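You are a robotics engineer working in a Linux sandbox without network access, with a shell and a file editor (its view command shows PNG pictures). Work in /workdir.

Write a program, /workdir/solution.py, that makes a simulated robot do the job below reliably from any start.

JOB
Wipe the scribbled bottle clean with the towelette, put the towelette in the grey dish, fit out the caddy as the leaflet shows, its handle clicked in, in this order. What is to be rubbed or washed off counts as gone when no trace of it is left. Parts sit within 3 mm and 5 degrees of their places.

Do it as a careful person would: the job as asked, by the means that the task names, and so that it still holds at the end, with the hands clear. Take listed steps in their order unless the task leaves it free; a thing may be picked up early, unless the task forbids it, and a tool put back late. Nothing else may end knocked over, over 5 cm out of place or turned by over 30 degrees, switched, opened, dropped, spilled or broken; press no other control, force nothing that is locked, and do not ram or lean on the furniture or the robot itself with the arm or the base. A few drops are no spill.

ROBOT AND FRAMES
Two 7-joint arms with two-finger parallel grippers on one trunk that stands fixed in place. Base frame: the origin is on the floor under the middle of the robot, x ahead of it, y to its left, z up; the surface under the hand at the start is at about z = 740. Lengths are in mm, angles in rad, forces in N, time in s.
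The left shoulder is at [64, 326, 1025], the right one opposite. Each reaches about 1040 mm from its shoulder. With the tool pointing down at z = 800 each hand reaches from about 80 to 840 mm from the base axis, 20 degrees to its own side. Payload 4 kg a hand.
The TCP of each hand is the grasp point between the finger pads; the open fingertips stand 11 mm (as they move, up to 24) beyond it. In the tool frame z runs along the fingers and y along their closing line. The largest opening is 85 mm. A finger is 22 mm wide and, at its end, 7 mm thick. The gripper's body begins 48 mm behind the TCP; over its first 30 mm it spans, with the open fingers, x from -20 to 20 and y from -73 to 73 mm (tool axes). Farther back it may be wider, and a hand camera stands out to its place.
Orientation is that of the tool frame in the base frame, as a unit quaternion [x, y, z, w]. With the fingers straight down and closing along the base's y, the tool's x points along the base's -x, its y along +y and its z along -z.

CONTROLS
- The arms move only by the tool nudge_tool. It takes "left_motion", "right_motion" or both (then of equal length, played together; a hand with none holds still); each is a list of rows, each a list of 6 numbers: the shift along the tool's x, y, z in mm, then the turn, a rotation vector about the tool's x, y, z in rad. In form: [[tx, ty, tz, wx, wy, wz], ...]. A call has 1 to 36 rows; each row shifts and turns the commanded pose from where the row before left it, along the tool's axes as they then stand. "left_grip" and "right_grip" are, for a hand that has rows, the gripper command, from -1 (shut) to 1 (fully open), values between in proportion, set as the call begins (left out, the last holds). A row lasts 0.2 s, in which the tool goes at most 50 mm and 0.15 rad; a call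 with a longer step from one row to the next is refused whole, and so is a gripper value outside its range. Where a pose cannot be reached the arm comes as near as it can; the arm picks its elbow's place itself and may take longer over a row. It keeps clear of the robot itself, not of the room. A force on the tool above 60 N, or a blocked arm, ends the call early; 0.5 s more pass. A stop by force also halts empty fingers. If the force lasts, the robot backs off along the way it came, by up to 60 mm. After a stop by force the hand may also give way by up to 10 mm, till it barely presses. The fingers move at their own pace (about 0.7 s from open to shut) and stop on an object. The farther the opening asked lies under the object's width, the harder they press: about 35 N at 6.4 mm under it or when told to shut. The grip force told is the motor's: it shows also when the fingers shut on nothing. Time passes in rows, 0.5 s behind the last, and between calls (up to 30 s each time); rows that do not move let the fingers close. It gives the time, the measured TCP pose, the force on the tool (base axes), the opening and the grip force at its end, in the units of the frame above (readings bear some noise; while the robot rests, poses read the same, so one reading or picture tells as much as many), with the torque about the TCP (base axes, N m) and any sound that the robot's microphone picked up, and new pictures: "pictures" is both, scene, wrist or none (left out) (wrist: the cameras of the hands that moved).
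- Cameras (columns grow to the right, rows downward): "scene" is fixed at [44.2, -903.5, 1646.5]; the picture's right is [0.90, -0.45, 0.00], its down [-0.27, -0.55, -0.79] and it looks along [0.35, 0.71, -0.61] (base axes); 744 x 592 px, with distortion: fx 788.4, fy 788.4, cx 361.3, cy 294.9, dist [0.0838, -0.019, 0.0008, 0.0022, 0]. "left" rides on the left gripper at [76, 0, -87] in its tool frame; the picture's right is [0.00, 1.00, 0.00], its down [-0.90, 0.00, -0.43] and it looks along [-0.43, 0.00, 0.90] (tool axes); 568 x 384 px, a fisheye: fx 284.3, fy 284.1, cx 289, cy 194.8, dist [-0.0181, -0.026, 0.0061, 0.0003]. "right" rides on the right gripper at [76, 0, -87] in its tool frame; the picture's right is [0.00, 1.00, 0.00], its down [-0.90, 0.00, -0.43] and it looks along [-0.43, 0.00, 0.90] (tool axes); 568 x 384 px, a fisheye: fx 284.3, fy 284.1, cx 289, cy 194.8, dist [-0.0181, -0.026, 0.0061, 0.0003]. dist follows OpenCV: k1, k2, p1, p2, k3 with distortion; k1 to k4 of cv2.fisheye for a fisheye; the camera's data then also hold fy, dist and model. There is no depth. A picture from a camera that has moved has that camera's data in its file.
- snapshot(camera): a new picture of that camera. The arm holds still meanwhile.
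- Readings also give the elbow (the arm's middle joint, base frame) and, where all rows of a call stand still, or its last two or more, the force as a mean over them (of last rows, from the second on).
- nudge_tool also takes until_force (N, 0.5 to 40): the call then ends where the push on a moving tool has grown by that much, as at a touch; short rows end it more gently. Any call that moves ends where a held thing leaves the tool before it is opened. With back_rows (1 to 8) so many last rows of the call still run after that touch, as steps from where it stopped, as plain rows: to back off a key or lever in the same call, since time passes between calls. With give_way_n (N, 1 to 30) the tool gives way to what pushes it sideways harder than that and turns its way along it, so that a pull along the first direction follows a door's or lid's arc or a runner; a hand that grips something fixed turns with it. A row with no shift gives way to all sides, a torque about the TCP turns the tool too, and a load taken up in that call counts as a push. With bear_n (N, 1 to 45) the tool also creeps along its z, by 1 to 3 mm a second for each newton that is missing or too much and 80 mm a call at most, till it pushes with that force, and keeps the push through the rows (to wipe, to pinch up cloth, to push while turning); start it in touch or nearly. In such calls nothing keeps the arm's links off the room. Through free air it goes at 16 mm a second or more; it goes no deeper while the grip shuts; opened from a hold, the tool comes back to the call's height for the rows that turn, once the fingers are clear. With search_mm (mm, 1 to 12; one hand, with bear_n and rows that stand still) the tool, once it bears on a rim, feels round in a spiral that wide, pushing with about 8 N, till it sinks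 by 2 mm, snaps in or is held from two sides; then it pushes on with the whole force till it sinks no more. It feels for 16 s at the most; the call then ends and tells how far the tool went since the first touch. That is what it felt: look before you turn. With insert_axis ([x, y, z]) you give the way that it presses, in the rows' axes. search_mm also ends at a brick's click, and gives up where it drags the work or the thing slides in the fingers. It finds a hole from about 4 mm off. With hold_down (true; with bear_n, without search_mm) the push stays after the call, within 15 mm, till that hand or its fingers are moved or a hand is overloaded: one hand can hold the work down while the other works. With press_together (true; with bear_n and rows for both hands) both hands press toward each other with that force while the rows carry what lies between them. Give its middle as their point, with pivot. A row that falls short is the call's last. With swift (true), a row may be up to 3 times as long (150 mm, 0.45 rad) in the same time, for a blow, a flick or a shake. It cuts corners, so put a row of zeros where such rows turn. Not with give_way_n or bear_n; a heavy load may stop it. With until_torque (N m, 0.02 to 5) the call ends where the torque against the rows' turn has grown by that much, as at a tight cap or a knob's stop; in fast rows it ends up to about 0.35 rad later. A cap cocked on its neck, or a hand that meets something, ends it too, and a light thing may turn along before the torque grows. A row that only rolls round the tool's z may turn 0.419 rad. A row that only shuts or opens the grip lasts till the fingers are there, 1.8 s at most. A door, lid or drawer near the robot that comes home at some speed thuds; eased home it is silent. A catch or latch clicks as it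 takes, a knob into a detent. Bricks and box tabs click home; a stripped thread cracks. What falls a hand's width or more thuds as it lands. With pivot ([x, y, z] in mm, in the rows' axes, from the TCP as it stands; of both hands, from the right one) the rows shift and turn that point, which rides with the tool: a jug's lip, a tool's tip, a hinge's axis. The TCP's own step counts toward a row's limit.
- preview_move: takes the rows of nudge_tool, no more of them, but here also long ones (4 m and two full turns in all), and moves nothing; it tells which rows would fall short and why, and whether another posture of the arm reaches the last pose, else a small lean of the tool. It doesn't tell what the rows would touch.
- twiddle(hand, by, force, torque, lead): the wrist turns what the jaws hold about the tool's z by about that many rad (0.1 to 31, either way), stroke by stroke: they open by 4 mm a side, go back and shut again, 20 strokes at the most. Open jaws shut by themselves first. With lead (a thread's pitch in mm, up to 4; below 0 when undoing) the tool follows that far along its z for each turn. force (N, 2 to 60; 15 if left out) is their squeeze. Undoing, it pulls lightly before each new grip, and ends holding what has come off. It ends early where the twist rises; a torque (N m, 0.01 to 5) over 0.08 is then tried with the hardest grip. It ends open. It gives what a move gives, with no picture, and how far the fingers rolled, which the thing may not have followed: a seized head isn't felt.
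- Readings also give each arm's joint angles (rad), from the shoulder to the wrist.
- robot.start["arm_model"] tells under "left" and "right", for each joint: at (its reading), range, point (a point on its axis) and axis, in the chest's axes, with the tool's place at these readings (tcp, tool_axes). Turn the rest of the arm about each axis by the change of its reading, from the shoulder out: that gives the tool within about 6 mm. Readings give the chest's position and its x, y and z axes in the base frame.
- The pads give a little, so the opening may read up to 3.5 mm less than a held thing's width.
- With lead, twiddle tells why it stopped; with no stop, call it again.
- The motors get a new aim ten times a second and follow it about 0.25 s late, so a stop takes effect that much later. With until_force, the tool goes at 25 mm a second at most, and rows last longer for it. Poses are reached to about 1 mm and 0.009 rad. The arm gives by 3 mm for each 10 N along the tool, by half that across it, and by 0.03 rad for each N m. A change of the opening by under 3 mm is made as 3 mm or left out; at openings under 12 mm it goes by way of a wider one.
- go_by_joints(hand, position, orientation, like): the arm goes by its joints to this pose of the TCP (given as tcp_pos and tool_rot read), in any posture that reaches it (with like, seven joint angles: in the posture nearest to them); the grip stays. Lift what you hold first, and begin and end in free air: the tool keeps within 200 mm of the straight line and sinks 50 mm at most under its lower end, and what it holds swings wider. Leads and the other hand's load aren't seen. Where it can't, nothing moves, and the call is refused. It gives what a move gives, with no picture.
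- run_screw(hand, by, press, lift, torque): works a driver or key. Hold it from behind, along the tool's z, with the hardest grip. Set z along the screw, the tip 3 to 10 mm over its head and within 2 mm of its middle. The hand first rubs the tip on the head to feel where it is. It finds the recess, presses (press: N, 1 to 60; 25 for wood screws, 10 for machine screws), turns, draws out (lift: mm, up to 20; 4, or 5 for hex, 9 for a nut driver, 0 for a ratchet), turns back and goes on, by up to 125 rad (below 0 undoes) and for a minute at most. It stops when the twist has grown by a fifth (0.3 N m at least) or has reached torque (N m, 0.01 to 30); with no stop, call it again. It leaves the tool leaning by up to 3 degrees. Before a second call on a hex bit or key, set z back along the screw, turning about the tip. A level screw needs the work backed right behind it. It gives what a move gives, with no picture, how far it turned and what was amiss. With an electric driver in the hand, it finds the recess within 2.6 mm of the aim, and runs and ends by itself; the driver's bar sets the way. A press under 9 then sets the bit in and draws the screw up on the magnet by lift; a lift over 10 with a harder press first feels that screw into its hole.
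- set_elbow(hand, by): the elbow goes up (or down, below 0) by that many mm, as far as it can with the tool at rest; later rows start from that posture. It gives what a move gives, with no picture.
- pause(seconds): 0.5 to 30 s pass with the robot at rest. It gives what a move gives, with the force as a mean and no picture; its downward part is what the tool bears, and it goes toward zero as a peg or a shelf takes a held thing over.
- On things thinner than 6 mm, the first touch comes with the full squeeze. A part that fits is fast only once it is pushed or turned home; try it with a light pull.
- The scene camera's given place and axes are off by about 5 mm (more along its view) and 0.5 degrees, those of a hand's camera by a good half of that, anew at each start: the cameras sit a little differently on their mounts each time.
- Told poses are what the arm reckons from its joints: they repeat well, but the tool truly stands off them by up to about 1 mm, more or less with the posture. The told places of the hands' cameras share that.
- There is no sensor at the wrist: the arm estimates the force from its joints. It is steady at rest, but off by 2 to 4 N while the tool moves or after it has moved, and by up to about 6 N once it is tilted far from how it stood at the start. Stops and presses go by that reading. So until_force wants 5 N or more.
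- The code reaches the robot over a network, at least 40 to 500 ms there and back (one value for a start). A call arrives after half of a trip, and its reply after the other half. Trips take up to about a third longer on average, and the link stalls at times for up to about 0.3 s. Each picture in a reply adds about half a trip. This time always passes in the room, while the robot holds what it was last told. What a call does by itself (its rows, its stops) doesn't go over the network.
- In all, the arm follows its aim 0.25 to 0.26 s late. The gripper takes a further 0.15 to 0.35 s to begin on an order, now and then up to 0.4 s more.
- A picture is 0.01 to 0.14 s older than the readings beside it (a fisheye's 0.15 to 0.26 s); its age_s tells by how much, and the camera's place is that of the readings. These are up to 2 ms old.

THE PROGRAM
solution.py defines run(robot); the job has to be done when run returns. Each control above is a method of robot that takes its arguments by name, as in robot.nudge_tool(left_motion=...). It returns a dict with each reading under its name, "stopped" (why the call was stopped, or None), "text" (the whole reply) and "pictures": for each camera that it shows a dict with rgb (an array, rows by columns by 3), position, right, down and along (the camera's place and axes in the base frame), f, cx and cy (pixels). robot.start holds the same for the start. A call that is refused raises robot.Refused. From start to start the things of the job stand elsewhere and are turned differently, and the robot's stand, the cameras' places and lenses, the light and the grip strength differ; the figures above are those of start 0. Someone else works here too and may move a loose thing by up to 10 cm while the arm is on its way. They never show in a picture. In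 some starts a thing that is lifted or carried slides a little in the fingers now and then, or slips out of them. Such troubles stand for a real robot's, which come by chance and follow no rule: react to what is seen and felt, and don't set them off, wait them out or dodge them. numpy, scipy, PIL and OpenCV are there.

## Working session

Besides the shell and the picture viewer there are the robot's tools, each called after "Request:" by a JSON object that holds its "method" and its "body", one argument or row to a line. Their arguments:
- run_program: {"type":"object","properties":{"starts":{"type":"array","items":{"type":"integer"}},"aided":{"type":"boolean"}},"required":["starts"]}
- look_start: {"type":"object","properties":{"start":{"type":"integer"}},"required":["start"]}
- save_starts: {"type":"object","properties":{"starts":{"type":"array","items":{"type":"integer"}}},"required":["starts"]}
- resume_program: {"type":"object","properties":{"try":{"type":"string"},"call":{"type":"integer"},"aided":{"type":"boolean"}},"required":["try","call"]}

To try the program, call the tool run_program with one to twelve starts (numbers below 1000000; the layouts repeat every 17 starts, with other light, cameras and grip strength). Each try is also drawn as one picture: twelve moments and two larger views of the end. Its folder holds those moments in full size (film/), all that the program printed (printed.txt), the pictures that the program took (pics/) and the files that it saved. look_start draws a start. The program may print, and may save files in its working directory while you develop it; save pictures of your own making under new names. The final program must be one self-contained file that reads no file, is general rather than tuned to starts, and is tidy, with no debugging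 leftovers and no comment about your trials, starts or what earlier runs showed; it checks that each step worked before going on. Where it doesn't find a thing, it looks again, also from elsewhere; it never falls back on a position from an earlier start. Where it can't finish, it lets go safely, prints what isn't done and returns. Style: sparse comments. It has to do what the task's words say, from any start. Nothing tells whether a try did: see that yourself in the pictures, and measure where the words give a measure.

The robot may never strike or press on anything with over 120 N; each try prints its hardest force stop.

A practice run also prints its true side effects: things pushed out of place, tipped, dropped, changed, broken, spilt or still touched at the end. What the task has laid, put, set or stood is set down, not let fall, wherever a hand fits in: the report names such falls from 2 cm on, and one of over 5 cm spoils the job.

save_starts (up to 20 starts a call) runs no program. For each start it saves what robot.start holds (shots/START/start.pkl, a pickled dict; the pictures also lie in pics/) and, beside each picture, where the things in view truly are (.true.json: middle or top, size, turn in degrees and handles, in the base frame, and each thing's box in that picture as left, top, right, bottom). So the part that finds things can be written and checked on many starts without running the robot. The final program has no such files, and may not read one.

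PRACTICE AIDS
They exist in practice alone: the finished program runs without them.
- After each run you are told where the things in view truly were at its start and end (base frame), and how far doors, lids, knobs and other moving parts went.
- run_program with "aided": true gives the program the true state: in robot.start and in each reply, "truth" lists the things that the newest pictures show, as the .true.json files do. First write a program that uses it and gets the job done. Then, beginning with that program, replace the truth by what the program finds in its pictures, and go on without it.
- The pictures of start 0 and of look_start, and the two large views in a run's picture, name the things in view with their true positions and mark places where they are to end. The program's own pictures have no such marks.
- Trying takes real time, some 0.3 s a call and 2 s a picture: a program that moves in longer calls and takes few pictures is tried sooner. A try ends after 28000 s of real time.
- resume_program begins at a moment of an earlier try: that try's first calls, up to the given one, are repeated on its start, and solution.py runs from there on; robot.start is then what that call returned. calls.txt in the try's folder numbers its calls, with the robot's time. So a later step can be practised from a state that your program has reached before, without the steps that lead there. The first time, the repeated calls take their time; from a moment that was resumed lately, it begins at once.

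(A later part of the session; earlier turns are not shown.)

View /tmp/a.png

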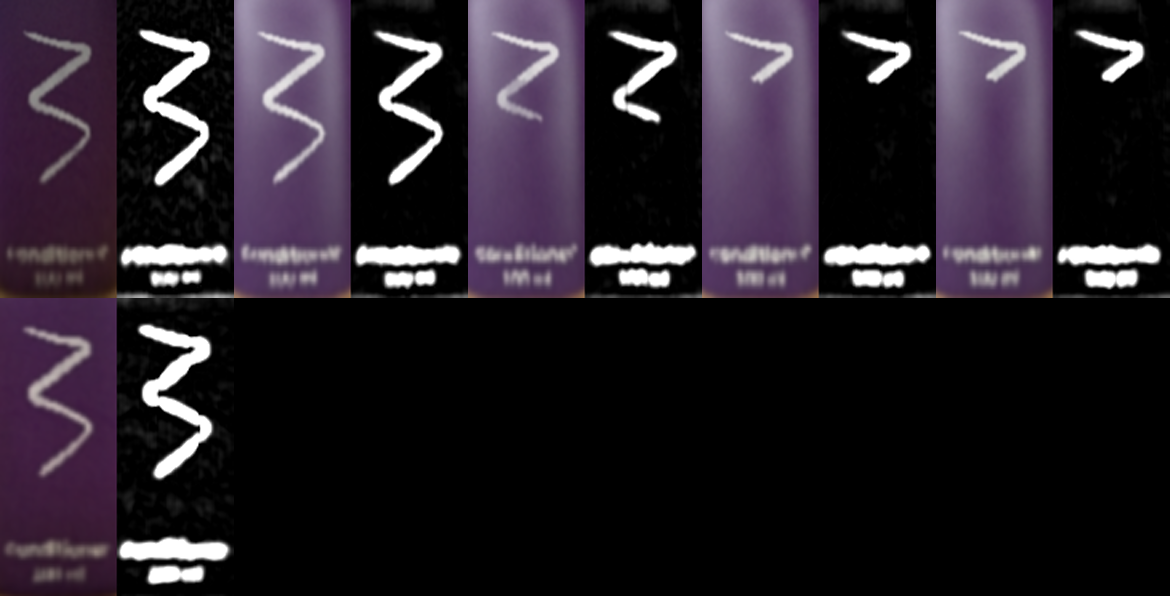

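```bash
cd /workdir; ls; ls dev dev/src dev/t; wc -l dev/src/*; cat dev/src/00_geom.py dev/src/10_motion.py
```

```text
dev
out
pics
runs
shots
solution.py
start0
dev:
aid.py
base.py
e1.py
e2.py
e3.py
e4.py
e5.py
e6.py
hook.py
lab.py
logs.py
mont.py
ortho.py
showclass.py
src
t
train.py

dev/src:
00_geom.py
10_motion.py
20_things.py
22_grasps.py
25_palette.py
30_vision.py
35_finding.py
40_cell.py

dev/t:
find.py
g.py
s.py
shape.py
shape2.py
v.py
  145 dev/src/00_geom.py
  313 dev/src/10_motion.py
  226 dev/src/20_things.py
   91 dev/src/22_grasps.py
   30 dev/src/25_palette.py
  152 dev/src/30_vision.py
  324 dev/src/35_finding.py
  292 dev/src/40_cell.py
 1573 total
"""Wipes the scribbled bottle, puts the towelette away and fits out the toiletry caddy."""
import math

import cv2
import numpy as np
from scipy import ndimage
from scipy.sparse.csgraph import dijkstra
from scipy.spatial import ConvexHull, KDTree
from scipy.spatial.transform import Rotation

TABLE = 740.0
UP = np.array([0.0, 0.0, 1.0])
DOWN = np.diag([-1.0, 1.0, -1.0, 1.0])


class Trouble(Exception):
    """A step did not work; it may be tried again."""


class NoWay(Trouble):
    """There is no free way for an arm."""


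class GiveUp(Exception):
    """The job cannot be finished."""


# ---------------------------------------------------------------- geometry

def unit(v):
    v = np.asarray(v, float)
    return v / np.maximum(np.linalg.norm(v, axis=-1, keepdims=True), 1e-12)


def wrap(angle, period=2 * math.pi):
    return (angle + period / 2) % period - period / 2


def shift(x, y=None, z=None):
    T = np.eye(4)
    T[:3, 3] = x if y is None else (x, y, z)
    return T


def turn(x, y=None, z=None):
    T = np.eye(4)
    T[:3, :3] = cv2.Rodrigues(np.array(x if y is None else (x, y, z), float))[0]
    return T


def upright(x, y, z, yaw):
    return shift(x, y, z) @ turn(0, 0, yaw)


def frame(point, x, z):
    T = shift(point)
    T[:3, :3] = np.c_[x, np.cross(z, x), z]
    return T


def stacked(rotations, points):
    poses = np.tile(np.eye(4), (len(points), 1, 1))
    poses[:, :3, :3], poses[:, :3, 3] = rotations.as_matrix(), points
    return poses


def inverse(T):
    out = np.eye(4)
    out[:3, :3] = T[:3, :3].T
    out[:3, 3] = -T[:3, :3].T @ T[:3, 3]
    return out


def carry(T, points):
    """Points carried by a pose, or by each of a stack of poses."""
    points = np.asarray(points, float)
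    if T.ndim == 2:
        return points @ T[:3, :3].T + T[:3, 3]
    return points @ T[:, :3, :3].transpose(0, 2, 1) + T[:, None, :3, 3]


def rotvec(T):
    return Rotation.from_matrix(T[..., :3, :3]).as_rotvec()


def gap(A, B):
    """Distance and angle between two poses."""
    D = inverse(A) @ B
    return np.linalg.norm(D[:3, 3]), np.linalg.norm(rotvec(D))


def raised(T, dz):
    return shift(0, 0, dz) @ T


def turned_in_place(T, vector):
    return shift(T[:3, 3]) @ turn(vector) @ shift(-T[:3, 3]) @ T


def between(A, B, t):
    out = A @ turn(t * rotvec(inverse(A) @ B))
    out[:3, 3] = A[:3, 3] + t * (B[:3, 3] - A[:3, 3])
    return out


def lean_and_yaw(T):
    """Splits an orientation into a yaw and, after it, a turn about a level axis."""
    axis = np.cross(UP, T[:3, 2])
    lean = unit(axis) * math.atan2(np.linalg.norm(axis), T[2, 2])
    rest = turn(-lean) @ T
    return lean, math.atan2(rest[1, 0], rest[0, 0])


def yaw_of(T):
    return lean_and_yaw(T)[1]


def tilt_of(T):
    return math.acos(np.clip(T[2, 2], -1, 1))


def heading(angle):
    return np.array([math.cos(angle), math.sin(angle), 0.0])


def hanging(point, yaw, lean=(0, 0, 0)):
    """A tool pose: fingers down, turned by yaw, then leant."""
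    return shift(point) @ turn(lean) @ turn(0, 0, yaw) @ DOWN


def box_distance(points, box):
    """Signed distance to a box (middle, half sizes, radius of its upright edges)."""
    middle, half, radius = box
    q = np.abs(points - middle) - half
    flat = q[..., :2] + radius
    side = np.linalg.norm(np.maximum(flat, 0), axis=-1) + np.minimum(flat.max(-1), 0) - radius
    top = q[..., 2]
    return np.hypot(np.maximum(side, 0), np.maximum(top, 0)) + np.minimum(np.maximum(side, top), 0)


def block(x, y, z, radius=0.0):
    """A box from its ranges along the three axes."""
    low, high = np.array([x, y, z], float).T
    return (low + high) / 2, (high - low) / 2, radius


# ---------------------------------------------------------------- the arms

UPPER_ARM, FOREARM, HAND_LENGTH = 420.8, 314.5, 309.5
FULL_OPENING = 85.3
ROW_MM, ROW_RAD = 47.0, 0.142


def tip_reach(opening):
    """How far the fingertips stand beyond the TCP."""
    return math.sqrt(57.15 ** 2 - (opening / 2 - 5.1) ** 2) - 32.0


def hand_balls(opening):
    """Balls (x, y, z, radius) that fill the gripper, its camera and the wrist."""
    w, tip = opening / 2, tip_reach(opening)
    knuckle = np.array([w + 23, tip - 49])
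    crank = np.array([np.interp(opening, (0, 38, 85), v) for v in ((55, 61, 62), (-63, -71, -85))])
    finger = [(x, w + 3.5, tip - 3.5, 3.5) for x in (-7.5, 0, 7.5)]
    finger += [(x, w + 6.5, tip - s, 6.5) for x in (-5, 5) for s in (12, 20, 28, 36)]
    finger += [(x, *(knuckle + t * (crank - knuckle)), 8.5) for x in (-4, 4) for t in (0, .33, .66, 1)]
    finger += [(x, w + 9 + t * (4 - w), tip - 46 - t * (tip + 38), 8) for x in (-10, 10) for t in (0, .3, .6)]
    finger += [(0, 12, -63, 15), (0, 22, -84, 20), (0, 24, -116, 14), (21, 12, -116, 14), (-21, 12, -116, 14),
               (62, 28, -157, 22)]
    middle = [(82, 0, -99, 20), (52, 0, -116, 11), (62, 0, -157, 22), (-42, 0, -98, 21), (0, 0, -135, 39),
              (0, 0, -172, 41), (0, 0, -212, 41), (0, 0, -255, 46), (0, 0, -305, 55)]
    finger = np.array(finger)
    return np.vstack([finger, finger * (1, -1, 1, 1), middle])


def limb_balls(shoulder, elbow, wrist):
    steps = np.linspace(0, 1, 6)[:-1, None]
    points = np.concatenate([a[..., None, :] + steps * (b - a)[..., None, :]
                             for a, b in ((np.broadcast_to(shoulder, elbow.shape), elbow), (elbow, wrist))], -2)
    return points, np.full(points.shape[-2], 58.0)


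def posture(shoulder, poses):
    """Wrist, elbow (raised), reach, wrist bend and wrist roll for a stack of tool poses."""
    z = poses[:, :3, 2]
    wrist = poses[:, :3, 3] - HAND_LENGTH * z
    reach = np.linalg.norm(wrist - shoulder, axis=1)
    out = (wrist - shoulder) / reach[:, None]
    span = np.minimum(reach, UPPER_ARM + FOREARM - 0.1)
    along = (UPPER_ARM ** 2 - FOREARM ** 2 + span ** 2) / (2 * span)
    height = np.sqrt(np.maximum(UPPER_ARM ** 2 - along ** 2, 0))
    elbow = shoulder + along[:, None] * out + height[:, None] * unit(UP - out * out[:, 2:])
    fore = np.einsum('ni,nij->nj', unit(wrist - elbow), poses[:, :3, :3])
    return wrist, elbow, reach, np.arccos(np.clip(fore[:, 2], -1, 1)), np.arctan2(fore[:, 1], fore[:, 0])


def resampled(keys, speed=1.0):
    """One pose a row along a chain of poses, eased in and out."""
    lengths = [max(d / ROW_MM, a / ROW_RAD) for d, a in (gap(A, B) for A, B in zip(keys, keys[1:]))]
    marks = np.concatenate([[0], np.cumsum(lengths)])
    steps = []
    while sum(steps) < marks[-1] or not steps:
        n = len(steps) + 1
        steps = [min(speed, 0.3 * (min(i, n - 1 - i) + 1)) for i in range(n)]
    poses = []
    for s in np.cumsum(steps) * marks[-1] / sum(steps):
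        i = min(np.searchsorted(marks, s, side='right') - 1, len(lengths) - 1)
        poses.append(between(keys[i], keys[i + 1], min((s - marks[i]) / max(lengths[i], 1e-9), 1.0)))
    return poses


def state_of(T):
    """A tool pose as position, yaw and the lean in the yawed frame."""
    lean, yaw = lean_and_yaw(T @ DOWN)
    return np.array([*T[:3, 3], yaw, *carry(turn(0, 0, -yaw), lean)[:2]])


def poses_of(states):
    spins = Rotation.from_rotvec(states[:, 3:4] * UP) * Rotation.from_rotvec(np.c_[states[:, 4:], np.zeros(len(states))])
    return stacked(spins, states[:, :3]) @ DOWN


class Hand:
    """One arm: readings, moves, and the search for free ways."""

    def __init__(self, cell, side):
        self.cell, self.side = cell, side
        start = cell.robot.start
        foot = start['arm_model'][side]['point'][0]
        self.shoulder = np.array(start['chest position']) + (foot[0], foot[1], 0)
        self.sign = 1 if side == 'left' else -1
        self.aim = self.at
        self.load = None
        self.grasp = None
        self.hold = None
        self.pinch = 0.0
        self.busy = False

    def reading(self, name):
        return self.cell.reply[f'{self.side}_{name}']

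    @property
    def at(self):
        T = shift(self.reading('tcp_pos'))
        T[:3, :3] = Rotation.from_quat(self.reading('tool_rot')).as_matrix()
        return T

    @property
    def opening(self):
        return self.reading('opening')

    @property
    def force(self):
        return np.array(self.reading('wrist_force'))

    @property
    def other(self):
        return self.cell.right if self.side == 'left' else self.cell.left

    def bearing(self, point):
        return math.atan2(point[1] - self.shoulder[1], point[0] - self.shoulder[0])

    def send(self, poses, width=None, **options):
        """Runs one row for each pose. Returns why it stopped, if it did."""
        for first in range(0, len(poses), 36):
            rows = []
            for T in poses[first:first + 36]:
                step = inverse(self.aim) @ T
                rows.append([round(float(v), 5) for v in (*step[:3, 3], *rotvec(step))])
                self.aim = T
            order = {f'{self.side}_motion': rows}
            if width is not None:
                order[f'{self.side}_grip'] = float(np.clip(2 * width / FULL_OPENING - 1, -1, 1))
            reply = self.cell.call('nudge_tool', **order, **options)
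            why = reply['stopped'] or ('out of reach' in reply['text'] and 'out of reach')
            distance, angle = gap(self.aim, self.at)
            if why or distance > 2.2 or angle > 0.02:
                self.aim = self.at
            if why:
                return why
        return None

    def line(self, *keys, speed=1.0, **options):
        """Goes straight from pose to pose, slowing down at each."""
        legs = zip((self.aim, *keys), keys)
        return self.send([T for leg in legs for T in resampled(leg, speed)], **options)

    def move(self, *keys, **options):
        why = self.line(*keys, **options)
        if why:
            raise Trouble(f'the {self.side} hand was stopped: {why}')

    def grip(self, width):
        self.send([self.aim], width)

    def settle(self, goal, mm=0.7, rad=0.005, tries=4):
        """Corrects the pose until the reading is that near to the goal."""
        for _ in range(tries):
            distance, angle = gap(self.at, goal)
            if distance <= mm and angle <= rad:
                return
            self.aim = between(self.aim, self.at, 0.5) if distance > 1.2 or angle > 0.009 else self.aim
            self.line(goal)

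    def holding(self):
        """Whether the load is still between the fingers."""
        if self.reading('finger_force') < 8:
            self.send([self.aim] * 4)
        return self.opening > 0.45 * self.pinch

    def raise_elbow(self, goal):
        """Goes to a pose by the joints, into the posture that the planning assumes."""
        _, _, _, bend, roll = posture(self.shoulder, goal[None])
        like = [-self.sign * self.bearing(goal[:3, 3]), 0.3, 0.0, 1.4, 0.0, bend[0], -self.sign * roll[0]]
        self.cell.call('go_by_joints', hand=self.side, position=goal[:3, 3].tolist(),
                       orientation=Rotation.from_matrix(goal[:3, :3]).as_quat().tolist(),
                       like=[float(v) for v in like])
        self.aim = goal if gap(goal, self.at)[0] < 3 else self.at

    def balls(self, loaded=True):
        """Middles and radii of balls that fill this arm and its load as they stand."""
        T, hand = self.at, self.outline(self.opening, self.load if loaded else None, self.grasp)
        limb, radii = limb_balls(self.shoulder, np.array(self.reading('elbow')), carry(T, (0, 0, -HAND_LENGTH)))
        return np.vstack([carry(T, hand[:, :3]), limb]), np.concatenate([hand[:, 3], radii])

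    @staticmethod
    def outline(opening, load=None, grasp=None):
        balls = hand_balls(opening)
        if load is None:
            return balls
        return np.vstack([balls, np.c_[carry(inverse(grasp), load.balls[:, :3]), load.balls[:, 3]]])

    def slack(self, poses):
        """How far each pose is from the arm's limits; below 0 it is beyond them."""
        _, _, reach, bend, roll = posture(self.shoulder, poses)
        return np.min([(729 - reach) / 100, (reach - 290) / 100, 1.97 - bend, bend - 0.3, 2.85 - np.abs(roll)], 0)

    def room(self, poses, opening, load=None, grasp=None, ignore=(), apart=25.0):
        """The free distance round the arm, and its load, at each pose. The other arm counts as so much nearer."""
        balls = self.outline(opening, load, grasp)
        wrist, elbow = posture(self.shoulder, poses)[:2]
        limb, limb_radii = limb_balls(self.shoulder, elbow, wrist)
        points = np.concatenate([carry(poses, balls[:, :3]), limb], 1)
        radii = np.broadcast_to(np.concatenate([balls[:, 3], limb_radii]), points.shape[:2])
        points, radii = points.reshape(-1, 3), radii.ravel()
        free = np.minimum(self.cell.distance(points, radii, (load, self.other.load, *ignore)), 80.0)
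        if apart is not None:
            middles, sizes = self.other.balls(self.other.load not in (load, *ignore))
            squares = (points ** 2).sum(1)[:, None] + (middles ** 2).sum(1) - 2 * points @ middles.T
            free = np.minimum(free, (np.sqrt(np.maximum(squares, 0)) - sizes).min(1) - radii - apart)
        return free.reshape(len(poses), -1).min(1)

    def waypoints(self, a, ends, count):
        """States to go by: over both ends at several heights, and scattered along the way."""
        rng = np.random.default_rng(count)
        states = [np.r_[p[:2], z, q[3:]] for p in (a, ends[0]) for q in (a, *ends)
                  for z in (p[2] + 25, *np.arange(min(a[2], ends[0][2]) + 45, 1150, 45)) if z > p[2]]
        hub = self.shoulder + (390, -self.sign * 130, 0)
        b = ends[rng.integers(len(ends), size=count)]
        share, turned, leant, drawn, rise = rng.random((5, count, 1))
        points = a[:3] + share * (b[:, :3] - a[:3]) + rng.normal(size=(count, 3)) * (90, 90, 0)
        points += drawn ** 3 * (hub - points) + rise ** 3 * (1150 - points[:, 2:]) * UP
        turns = a[3:] + turned * (b[:, 3:] - a[3:])
        turns[:, 1:] *= np.minimum(2 * leant, 1)
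        turns[count // 2:] += rng.normal(size=(count - count // 2, 3)) * (0.6, 0.25, 0.25)
        return np.vstack([states, np.c_[points, turns]])

    def route(self, start, goal, opening, load=None, grasp=None, margin=14.0, apart=25.0):
        """The legs of a short free way within reach, low if something is carried, or None."""
        a, b = state_of(start), state_of(goal)
        spin = wrap(b[3] - a[3])
        ends = np.array([np.r_[b[:3], a[3] + s, b[4:]] for s in (spin, spin - math.copysign(2 * math.pi, spin))])
        tight = self.room(np.array([start, goal]), opening, load, grasp, apart=apart) - 1.5
        least = min(0.0, self.slack(np.array([start, goal])).min() - 0.02)

        def passable(poses):
            away = np.linalg.norm(poses[:, None, :3, 3] - (a[:3], b[:3]), axis=-1)
            wanted = np.minimum((tight + 0.12 * away).min(1), margin)
            return self.room(poses, opening, load, grasp, apart=apart) >= wanted

        def leg(p, q):
            n = math.ceil(max(np.linalg.norm(q[:3] - p[:3]) / 16, np.linalg.norm(q[3:] - p[3:]) / 0.09, 1))
            poses = poses_of(np.linspace(p, q, n + 1))
            if self.slack(poses).min() < least or np.abs(np.diff(posture(self.shoulder, poses)[4])).max() > 1:
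                return None
            return poses if passable(poses[n // 8::max(n // 4, 1)]).all() and passable(poses).all() else None

        direct = leg(a, ends[0])
        if direct is not None:
            return [direct]
        for count in (70, 260):
            states = self.waypoints(a, ends, count)
            states = states[self.slack(poses_of(states)) >= least]
            states = np.vstack([a, ends, states[passable(poses_of(states))] if len(states) else states])
            length = np.linalg.norm(states[:, None, :3] - states[:, :3], axis=-1) / ROW_MM
            angle = np.linalg.norm(states[:, None, 3:] - states[:, 3:], axis=-1) / ROW_RAD
            height = np.maximum(states[:, 2] - min(a[2], b[2]), 0) * (load is not None) / 160
            cost = (np.maximum(length, angle) + 0.3 * length) * (1 + height + height[:, None]) + 1.5
            legs = {}
            while len(legs) < 3 * count:
                total, before = dijkstra(cost, indices=0, return_predecessors=True)
                chain = [1 + int(total[2] < total[1])]
                if not np.isfinite(total[chain[0]]):
                    break
                while chain[0]:
                    chain.insert(0, before[chain[0]])
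                steps = list(zip(chain, chain[1:]))
                for i, j in steps:
                    if (i, j) not in legs:
                        legs[i, j] = leg(states[i], states[j])
                    if legs[i, j] is None:
                        cost[i, j] = cost[j, i] = 0
                        break
                else:
                    return [legs[step] for step in steps]
        return None

    def travel(self, goal, width=None, speed=1.0, margin=14.0):
        """Goes to a pose along a free way; the other arm makes room unless it is at work."""
        burden = max(self.opening, width or 0), self.load, self.grasp
        apart = 0.0 if self.other.busy else 25.0
        can_yield = not (self.other.busy or self.other.parked)
        cramped = self.room(goal[None], *burden)[0] < min(margin, self.room(goal[None], *burden, apart=None)[0])
        way = None if cramped and can_yield else self.route(self.aim, goal, *burden, margin, apart)
        if way is None and can_yield:
            self.other.park()
            way = self.route(self.aim, goal, *burden, margin, apart)
        if way is None:
            raise NoWay(f'no free way for the {self.side} hand')
        self.follow(way, width, speed)

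    def follow(self, way, width=None, speed=1.0):
        why = self.send([T for leg in way for T in resampled(leg, speed)], width)
        if why:
            raise Trouble(f'the {self.side} hand was stopped: {why}')

    @property
    def rest(self):
        return hanging(self.shoulder + (370, self.sign * 130, 45), -self.sign * 1.6)

    @property
    def parked(self):
        return np.linalg.norm(self.at[:3, 3] - self.rest[:3, 3]) < 30

    def park(self):
        if self.parked:
            return
        point = self.rest[:3, 3]
        roll = posture(self.shoulder, self.aim[None])[4][0]
        goals = [hanging(point, self.bearing(point) + math.pi + float(np.clip(roll, -2, 2)))]
        if self.load is not None:
            goals.insert(0, shift(point - self.aim[:3, 3]) @ self.aim)
        for goal in goals:
            way = self.slack(goal[None])[0] > 0 and self.route(self.aim, goal, self.opening, self.load, self.grasp)
            if way:
                return self.follow(way)
        raise NoWay(f'the {self.side} hand cannot get out of the way')
```

```bash
cd /workdir; cat dev/src/20_things.py dev/src/22_grasps.py
```

```text
# ---------------------------------------------------------------- the things

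WOOD, PALE, TEAL, PURPLE, YELLOW, BROWN, GREEN, CREAM, PINK, BLUE, SKY, DARK, FLOOR, PRINT = range(14)
FLIP = turn(0, 0, math.pi)

# How far a pose may be off: shifts along x, y, z and turns about them.
STANDING = np.array([20, 20, 0.3, 0.003, 0.003, 0.5])
IN_SLOT = np.array([3, 2, 0.3, 0.06, 0.003, 0.03])
IN_CADDY = np.array([5, 5, 2, 0.04, 0.04, 0.15])
IN_HAND = np.array([2, 0.4, 3, 0.012, 0.05, 0.035])
LOOSE = np.array([12, 12, 12, 0.25, 0.25, 0.25])


def loft(*sections, x=0.0):
    """Rings round the z axis from rows (z, half x, half y, corner x, corner y, colour of the band after it)."""
    angles = (np.arange(24) + 0.5) * math.pi / 12
    way = np.c_[np.cos(angles), np.sin(angles)]
    rings = [np.c_[np.sign(way) * (hx - rx, hy - ry) + way * (rx, ry) * 1.005 + (x, 0), np.full(24, z)]
             for z, hx, hy, rx, ry, _ in sections]
    return np.array(rings), np.array([[s[-1]] * 24 for s in sections[:-1]])


def solid(*sections, roundness=(1, 1), x=0.0):
    """A closed loft from rows (z, half x, half y, colour)."""
    (low, _, _, first), (high, _, _, last) = sections[0], sections[-1]
    rows = ((low, 0.01, 0.01, first), *sections, (high, 0.01, 0.01, last))
    return loft(*[(z, hx, hy, roundness[0] * hx, roundness[1] * hy, colour) for z, hx, hy, colour in rows], x=x)


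def tray(hx, hy, corner, height, wall, floor, colour, draft=0.0):
    rows = ((0, draft), (height, 0), (height, wall), (floor, wall + draft))
    walls = [(z, hx - d, hy - d, corner - d / 2, corner - d / 2, colour) for z, d in rows]
    return loft((0, *[0.01] * 4, colour), *walls, (floor, *[0.01] * 4, colour))


def tray_boxes(hx, hy, height, wall, floor):
    sides = [block((-hx + 3, hx - 3), sorted((s * hy, s * (hy - wall))), (0, height)) for s in (1, -1)]
    ends = [block(sorted((s * hx, s * (hx - wall))), (-hy + 3, hy - 3), (0, height)) for s in (1, -1)]
    return [*sides, *ends, block((-hx + 3, hx - 3), (-hy + 3, hy - 3), (0, floor))]


def pipe(path):
    """A round bar in the xz plane from rows (x, z, direction, radius, colour)."""
    angles = np.arange(16)[:, None] * math.pi / 8
    rings = [(x, 0, z) + r * (np.cos(angles) * (math.sin(a), 0, -math.cos(a)) + np.sin(angles) * (0, 1, 0))
             for x, z, a, r, _ in path]
    return np.array(rings), np.array([[row[-1]] * 16 for row in path[:-1]])


def column(hx, hy, z0, z1, radius=None):
    return block((-hx, hx), (-hy, hy), (z0, z1), min(hx, hy) if radius is None else radius)


class Thing:
    """A rigid thing: boxes for keeping clear of it, and a coloured surface for finding it."""

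    def __init__(self, name, boxes, parts, samples=170):
        self.name, self.boxes = name, boxes
        self.pose = None
        self.since = 0
        self.play = STANDING
        self.doubted = False
        self.front_known = False
        self.grasps = []
        self.rests = [np.eye(4)]
        self.round = False
        self.colour = WOOD
        self.parts = parts
        low, high = np.min([m - h for m, h, _ in boxes], 0), np.max([m + h for m, h, _ in boxes], 0)
        self.middle, self.half = (low + high) / 2, (high - low) / 2
        self.balls = np.vstack([self.filling(*box) for box in boxes])
        if parts:
            self.mesh(parts, samples)

    @staticmethod
    def filling(middle, half, _):
        radius = min(half.min(), 11.0)
        axes = [np.linspace(radius - h, h - radius, 1 + math.ceil((h - radius) / 9)) for h in half]
        grid = np.stack(np.meshgrid(*axes), -1).reshape(-1, 3)
        return np.c_[grid + middle, np.full(len(grid), radius)]

    def mesh(self, parts, samples):
        quads, edges = [], []
        for rings, colours in parts:
            ahead = np.roll(rings, -1, 1)
            a, b, c, d = rings[:-1], ahead[:-1], ahead[1:], rings[1:]
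            cross = np.cross(c - a, d - b) / 2
            face = np.dstack([unit(cross), colours])
            quads.append(np.dstack([a, b, c, d, face, np.linalg.norm(cross, axis=-1)]).reshape(-1, 17))
            edges.append(np.dstack([a, d, face, np.roll(face, 1, 1)]).reshape(-1, 14))
            edges.append(np.dstack([c[:-1], d[:-1], face[1:], face[:-1]]).reshape(-1, 14))
        quads, edges = np.vstack(quads), np.vstack(edges)
        areas = np.cumsum(quads[:, 16])
        quads = quads[np.searchsorted(areas, (np.arange(samples) + 0.5) * areas[-1] / samples)]
        u, v = (np.arange(samples)[:, None] * (0.7549, 0.5698) % 1).T[..., None]
        a, b, c, d = quads[:, :12].reshape(-1, 4, 3).transpose(1, 0, 2)
        self.points = (a + u * (b - a)) * (1 - v) + (d + u * (c - d)) * v
        self.normals, self.colours = quads[:, 12:15], quads[:, 15].astype(int)
        self.colour = np.bincount(self.colours).argmax()
        self.patch = areas[-1] / samples
        lengths = np.linalg.norm(edges[:, 3:6] - edges[:, :3], axis=1)
        bent = (np.abs(edges[:, 6:10] - edges[:, 10:]).max(1) > 0.01) & (lengths > 0.3)
        counts = np.ceil(lengths / 6).astype(int) * bent
        shares = np.concatenate([(np.arange(n) + 0.5) / n for n in counts if n])[:, None]
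        edges = np.repeat(edges, counts, 0)
        run = edges[:, 3:6] - edges[:, :3]
        self.edge_points = edges[:, :3] + shares * run
        self.edge_runs = run / np.repeat(counts, counts)[:, None]
        self.edge_faces = edges[:, 6:].reshape(-1, 2, 4)

    def distance(self, points):
        return np.min([box_distance(points, box) for box in self.boxes], 0)

    @property
    def centre(self):
        return carry(self.pose, self.middle)

    @property
    def pivot(self):
        """A level frame under the thing's middle."""
        low = carry(self.pose, self.edge_points)[:, 2].min()
        return upright(*self.centre[:2], low, yaw_of(self.pose))

    def moved(self, pose, since, play):
        self.pose, self.since, self.play, self.doubted = pose, since, play, False


def bottle(name, boxes, parts, round_=False):
    thing = Thing(name, boxes, parts)
    thing.round = round_
    hy = thing.half[1]
    thing.rests += [shift(0, 0, hy) @ turn(s * math.pi / 2, 0, 0) for s in (1, -1)]
    return thing


def make_bottles():
    squarish = (0.62, 0.95)
    conditioner = bottle('conditioner bottle', [column(27, 16, 0, 106, 11), column(14, 14, 106, 132)], [
        solid((0, 26, 15, PURPLE), (2, 27, 16, PURPLE), (95, 27, 16, PURPLE), (101, 25.6, 15.6, PURPLE),
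              (105.5, 22, 15, PURPLE), (108, 16, 14, PURPLE), roundness=squarish),
        solid((108, 13.8, 13.8, DARK), (130, 13.8, 13.8, DARK), (132, 12.3, 12.3, DARK))])
    rings, colours = solid((0, 17.6, 17.6, GREEN), (2, 19, 19, GREEN), (39, 19, 19, GREEN), (73, 19, 19, GREEN),
                           (98, 19, 19, GREEN), (103, 17, 17, GREEN), (106, 11.5, 11.5, CREAM),
                           (128, 11.5, 11.5, CREAM))
    colours[3, 13:21] = CREAM
    oil = bottle('hair oil', [column(19, 19, 0, 104), column(11.5, 11.5, 104, 128)], [(rings, colours)], True)
    foam = bottle('bath foam', [column(28, 16, 0, 100, 11), column(25, 15, 100, 126, 11)], [
        solid((0, 27, 15, YELLOW), (2, 28, 16, YELLOW), (90, 28, 16, YELLOW), (100.5, 25.5, 15, BROWN),
              (124, 23.2, 14.3, BROWN), (126, 21.7, 13, BROWN), roundness=squarish)])
    tube = bottle('hand cream', [column(16.5, 16.5, 0, 20), column(21, 16, 20, 65), column(23.5, 10, 65, 95),
                                 column(25, 5, 95, 120)], [
        solid((0, 16.3, 16.3, PALE), (17, 16.3, 16.3, PINK), (45, 18, 14.5, PINK), (80, 21.5, 8.8, PINK),
              (120, 24.3, 1.2, PINK))])
    deodorant = bottle('deodorant', [column(25, 15, 0, 112, 13)], [
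        solid((0, 23.5, 13.5, BLUE), (3, 25, 15, BLUE), (90, 25, 15, BLUE), (104, 23.5, 14.4, BLUE),
              (112, 21.5, 13, BLUE))])
    talc = bottle('talc', [column(22, 22, 0, 114)], [
        solid((0, 20.5, 20.5, PALE), (3, 22, 22, PALE), (90, 22, 22, PALE), (96, 20, 20, SKY),
              (112, 20, 20, SKY), (114, 18.6, 18.6, SKY))], True)
    return conditioner, oil, foam, tube, deodorant, talc


def make_divider(name, half):
    thin = (0.002, 0.1)
    thing = Thing(name, [column(half, 1.5, 0, 56, 0), column(19, 1.5, 56, 76, 0)],
                  [solid((0, half, 1.5, PALE), (56, half, 1.5, PALE), roundness=thin),
                   solid((56, 20, 1.5, PALE), (76, 17, 1.5, PALE), roundness=thin)])
    thing.rests = [shift(0, 0, 1.5) @ turn(math.pi / 2, 0, 0)]
    return thing


def make_handle():
    up, arch = math.pi / 2, np.linspace(0, math.pi / 2, 7)
    side = [(124.5, 0, up, 0.1, TEAL), (124.5, 0, up, 3, TEAL), (124.5, 18, up, 3.7, TEAL), (124.5, 18, up, 6, TEAL),
            *[(84.5 + 40 * math.cos(a), 90 + 40 * math.sin(a), up + a, 6, TEAL) for a in arch],
            (50, 130, 2 * up, 6, PALE), (50, 130, 2 * up, 8.4, PALE)]
    back = [(-x, z, 4 * up - a, r, before[-1]) for (x, z, a, r, _), before in zip(side, side[:1] + side)][::-1]
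    boxes = [block((-52, 52), (-8.9, 8.9), (121, 139)), block((-102, 102), (-6.5, 6.5), (123, 136.5))]
    for s in (1, -1):
        boxes += [block(sorted((s * a, s * b)), (-r, r), z, r) for a, b, r, z in (
            (118, 131, 6.5, (18, 106)), (120.8, 128.2, 3.7, (0, 18)), (112, 126, 6.5, (106, 120)),
            (101, 117, 6.5, (117, 131)))]
    thing = Thing('handle', boxes, [pipe(side + back)], 220)
    thing.rests = [shift(0, 0, 5.5) @ turn(math.pi / 2 - 0.026, 0, 0)]
    return thing


def make_caddy():
    lugs = [solid((38, 7.1, 7.1, TEAL), (70, 7.1, 7.1, TEAL), x=x) for x in (-124.5, 124.5)]
    boxes = [block((x - 7, x + 7), (-7, 7), (38, 70), 7) for x in (-124.5, 124.5)]
    return Thing('caddy', tray_boxes(117.5, 73, 70, 3.3, 3.8) + boxes,
                 [tray(117.2, 73.1, 11, 70, 3.3, 3.8, TEAL, 0.8), *lugs], 260)


def make_dish():
    return Thing('dish', tray_boxes(95, 72.5, 22, 4, 3), [tray(94.4, 72.2, 14, 22, 3, 3, PALE, 2.3)])


def make_stand():
    return Thing('stand', [column(136, 75, 0, 24, 8)], [])


def make_kit(places):
    """The parts that wait in the stand, as one thing."""
    parts = [(carry(place, rings), colours) for thing, place in places.items() for rings, colours in thing.parts]
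    parts = [(np.maximum(rings, (-np.inf, -np.inf, 24)), colours) for rings, colours in parts]
    return Thing('stand', [column(131, 68, 24, 145, 0)], parts, 500)


def make_towelette():
    return Thing('towelette', [column(63, 63, 0, 6, 0)],
                 [solid((0, 62, 62, PALE), (4, 62, 62, PALE), roundness=(0.1, 0.1))])


def make_bundle():
    """The towelette as it hangs from the fingers."""
    return Thing('bundle', [column(62, 45, 0, 30, 20), column(55, 25, 30, 60, 10)], [])


def make_leaflet():
    rings, colours = solid((0, 210, 0.5, PRINT), (307, 210, 0.5, PRINT), roundness=(0.002, 0.1))
    sheet = carry(shift(0, -96, 0) @ turn(-0.53, 0, 0), rings)
    steps = [block((-210, 210), (-96 + 15.5 * i, 96), (26.5 * i, 26.5 * (i + 1))) for i in range(10)]
    return Thing('leaflet', steps, [(sheet, colours)], 500)


# ---------------------------------------------------------------- grasps

class Grasp:
    """A tool pose in a thing's frame, with the thing's width between the pads."""

    def __init__(self, thing, pose, cost, seats=True, spare=14.0):
        self.pose, self.cost, self.seats = pose, cost, seats
        cloud = carry(inverse(pose), np.vstack([thing.edge_points + s * thing.edge_runs for s in (-0.3, 0, 0.3)]))
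        self.width = 30.0
        for _ in range(2):
            tip = tip_reach(self.width)
            pinched = cloud[(np.abs(cloud[:, 0]) < 11) & (np.abs(cloud[:, 2] - tip + 18.5) < 18.5)]
            self.width = min(2 * np.abs(pinched[:, 1]).max(initial=0), 80.0)
        self.opening = min(self.width + spare, FULL_OPENING)
        swept = cloud[(np.abs(cloud[:, 0]) < 25) & (np.abs(cloud[:, 1]) < self.opening / 2 + 15)]
        self.run_in = float(np.clip(tip - swept[:, 2].min(initial=0) + 30, 65, 95))
        self.sound = 2 < self.width < 78
        self.failures = 0
        for opening, back in ((self.width, 0), (self.opening, 0), (self.opening, 20), (self.opening, 40)):
            balls = hand_balls(opening)
            balls = balls[balls[:, 2] < tip - (42 if opening == self.width else -9)]
            gaps = KDTree(cloud).query(balls[:, :3] - (0, 0, back))[0] - balls[:, 3]
            self.sound = self.sound and gaps.min() > 0.5


def from_above(z, spin, pitch, roll=0.0, x=0.0):
    return shift(x, 0, z) @ turn(roll, 0, 0) @ turn(0, 0, spin) @ turn(0, pitch, 0) @ DOWN


def bottle_grasps(thing, height, cap=None):
    """From above or aslant at the given height of the TCP, lower down for a lying bottle, and by the cap."""
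    spins = np.arange(0, 2 * math.pi, math.pi / (8 if thing.round else 2))
    pitches = np.array([0, 0.2, -0.2, 0.4, -0.4, 0.6, -0.6, 0.8, -0.8])
    for spin in spins:
        across = 0.0 if thing.round else 0.7 * abs(math.sin(spin))
        for pitch in pitches:
            yield Grasp(thing, from_above(height - 12 * abs(math.sin(pitch)), spin, pitch), across + abs(pitch))
        for pitch in (0.8, -0.8, 1.0, -1.0, 1.3, -1.3, 1.57, -1.57):
            for share in (1.4, 1.0) if abs(pitch) > 1.2 else (1.4,):
                yield Grasp(thing, from_above(share * thing.half[2], spin, pitch), across + abs(pitch), False)
    for spin in np.arange(0, 2 * math.pi, math.pi / 6) if cap else ():
        for pitch in pitches:
            z = cap + 25.5 * math.cos(pitch) + 11 * abs(math.sin(pitch))
            yield Grasp(thing, from_above(z, spin, pitch), 0.8 + 1.3 * abs(pitch))


def divider_grasps(thing):
    """By the edges of the tab, by the faces, and across the plate when it lies flat."""
    length = thing.half[0]
    for side in (1, -1):
        for pitch in (0, 0.15, -0.15, 0.3, -0.3, 0.45, -0.45, 0.6, -0.6):
            pose = from_above(59.5, side * math.pi / 2, pitch) @ shift(0, 0, -tip_reach(39))
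            yield Grasp(thing, pose, abs(pitch))
        spin = (1 - side) * math.pi / 2
        for pitch in (0, 0.35, -0.35):
            yield Grasp(thing, from_above(74, spin, pitch), 1 + abs(pitch))
        for x in (length - 20, 20 - length):
            for z, pitch in ((56, 0), (44, math.copysign(0.8, x)), (28, math.copysign(1.57, x)), (0, math.pi)):
                yield Grasp(thing, from_above(z, spin, pitch, x=x), 2, False)
        for x in sorted({0, 56, -56, length - 14, 14 - length}):
            for roll in (math.pi / 2, -math.pi / 2):
                for depth in (1.0, 8.0):
                    pose = from_above(28 if x else 38, spin, 0, x=x)
                    pose = turned_in_place(pose, (roll, 0, 0)) @ shift(0, 0, depth - tip_reach(56 if x else 76))
                    yield Grasp(thing, pose, 1.5 + abs(x) / 200 - depth / 20, False, 10)


def handle_grasps(thing):
    """Round the sleeve from any side, and by the bar next to it."""
    for spin in (0, math.pi):
        for roll in (0, 0.2, -0.2, 0.4, -0.4, 0.6, -0.6):
            for pitch in (0, 0.25, -0.25):
                pose = from_above(130, spin, pitch, roll) @ shift(0, 0, -8)
                yield Grasp(thing, pose, abs(roll) + 1.5 * abs(pitch), spare=18)
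        for roll in (1.0, -1.0, 1.3, -1.3, 1.57, -1.57, 1.9, -1.9):
            for x in (0, 38, -38, 68, -68):
                for depth in (7.5, 15):
                    pose = from_above(130, spin, 0, roll, x) @ shift(0, 0, depth - tip_reach(18))
                    yield Grasp(thing, pose, 1.5 + abs(x) / 100 - depth / 30, False)


def grasps_of(thing):
    tops = {'conditioner bottle': (108, 108.5), 'hair oil': (107, 106.5), 'bath foam': (119,), 'hand cream': (114,),
            'deodorant': (105,), 'talc': (104,)}
    if thing.name in tops:
        grasps = bottle_grasps(thing, *tops[thing.name])
    else:
        grasps = handle_grasps(thing) if thing.name == 'handle' else divider_grasps(thing)
    return [grasp for grasp in grasps if grasp.sound]
```

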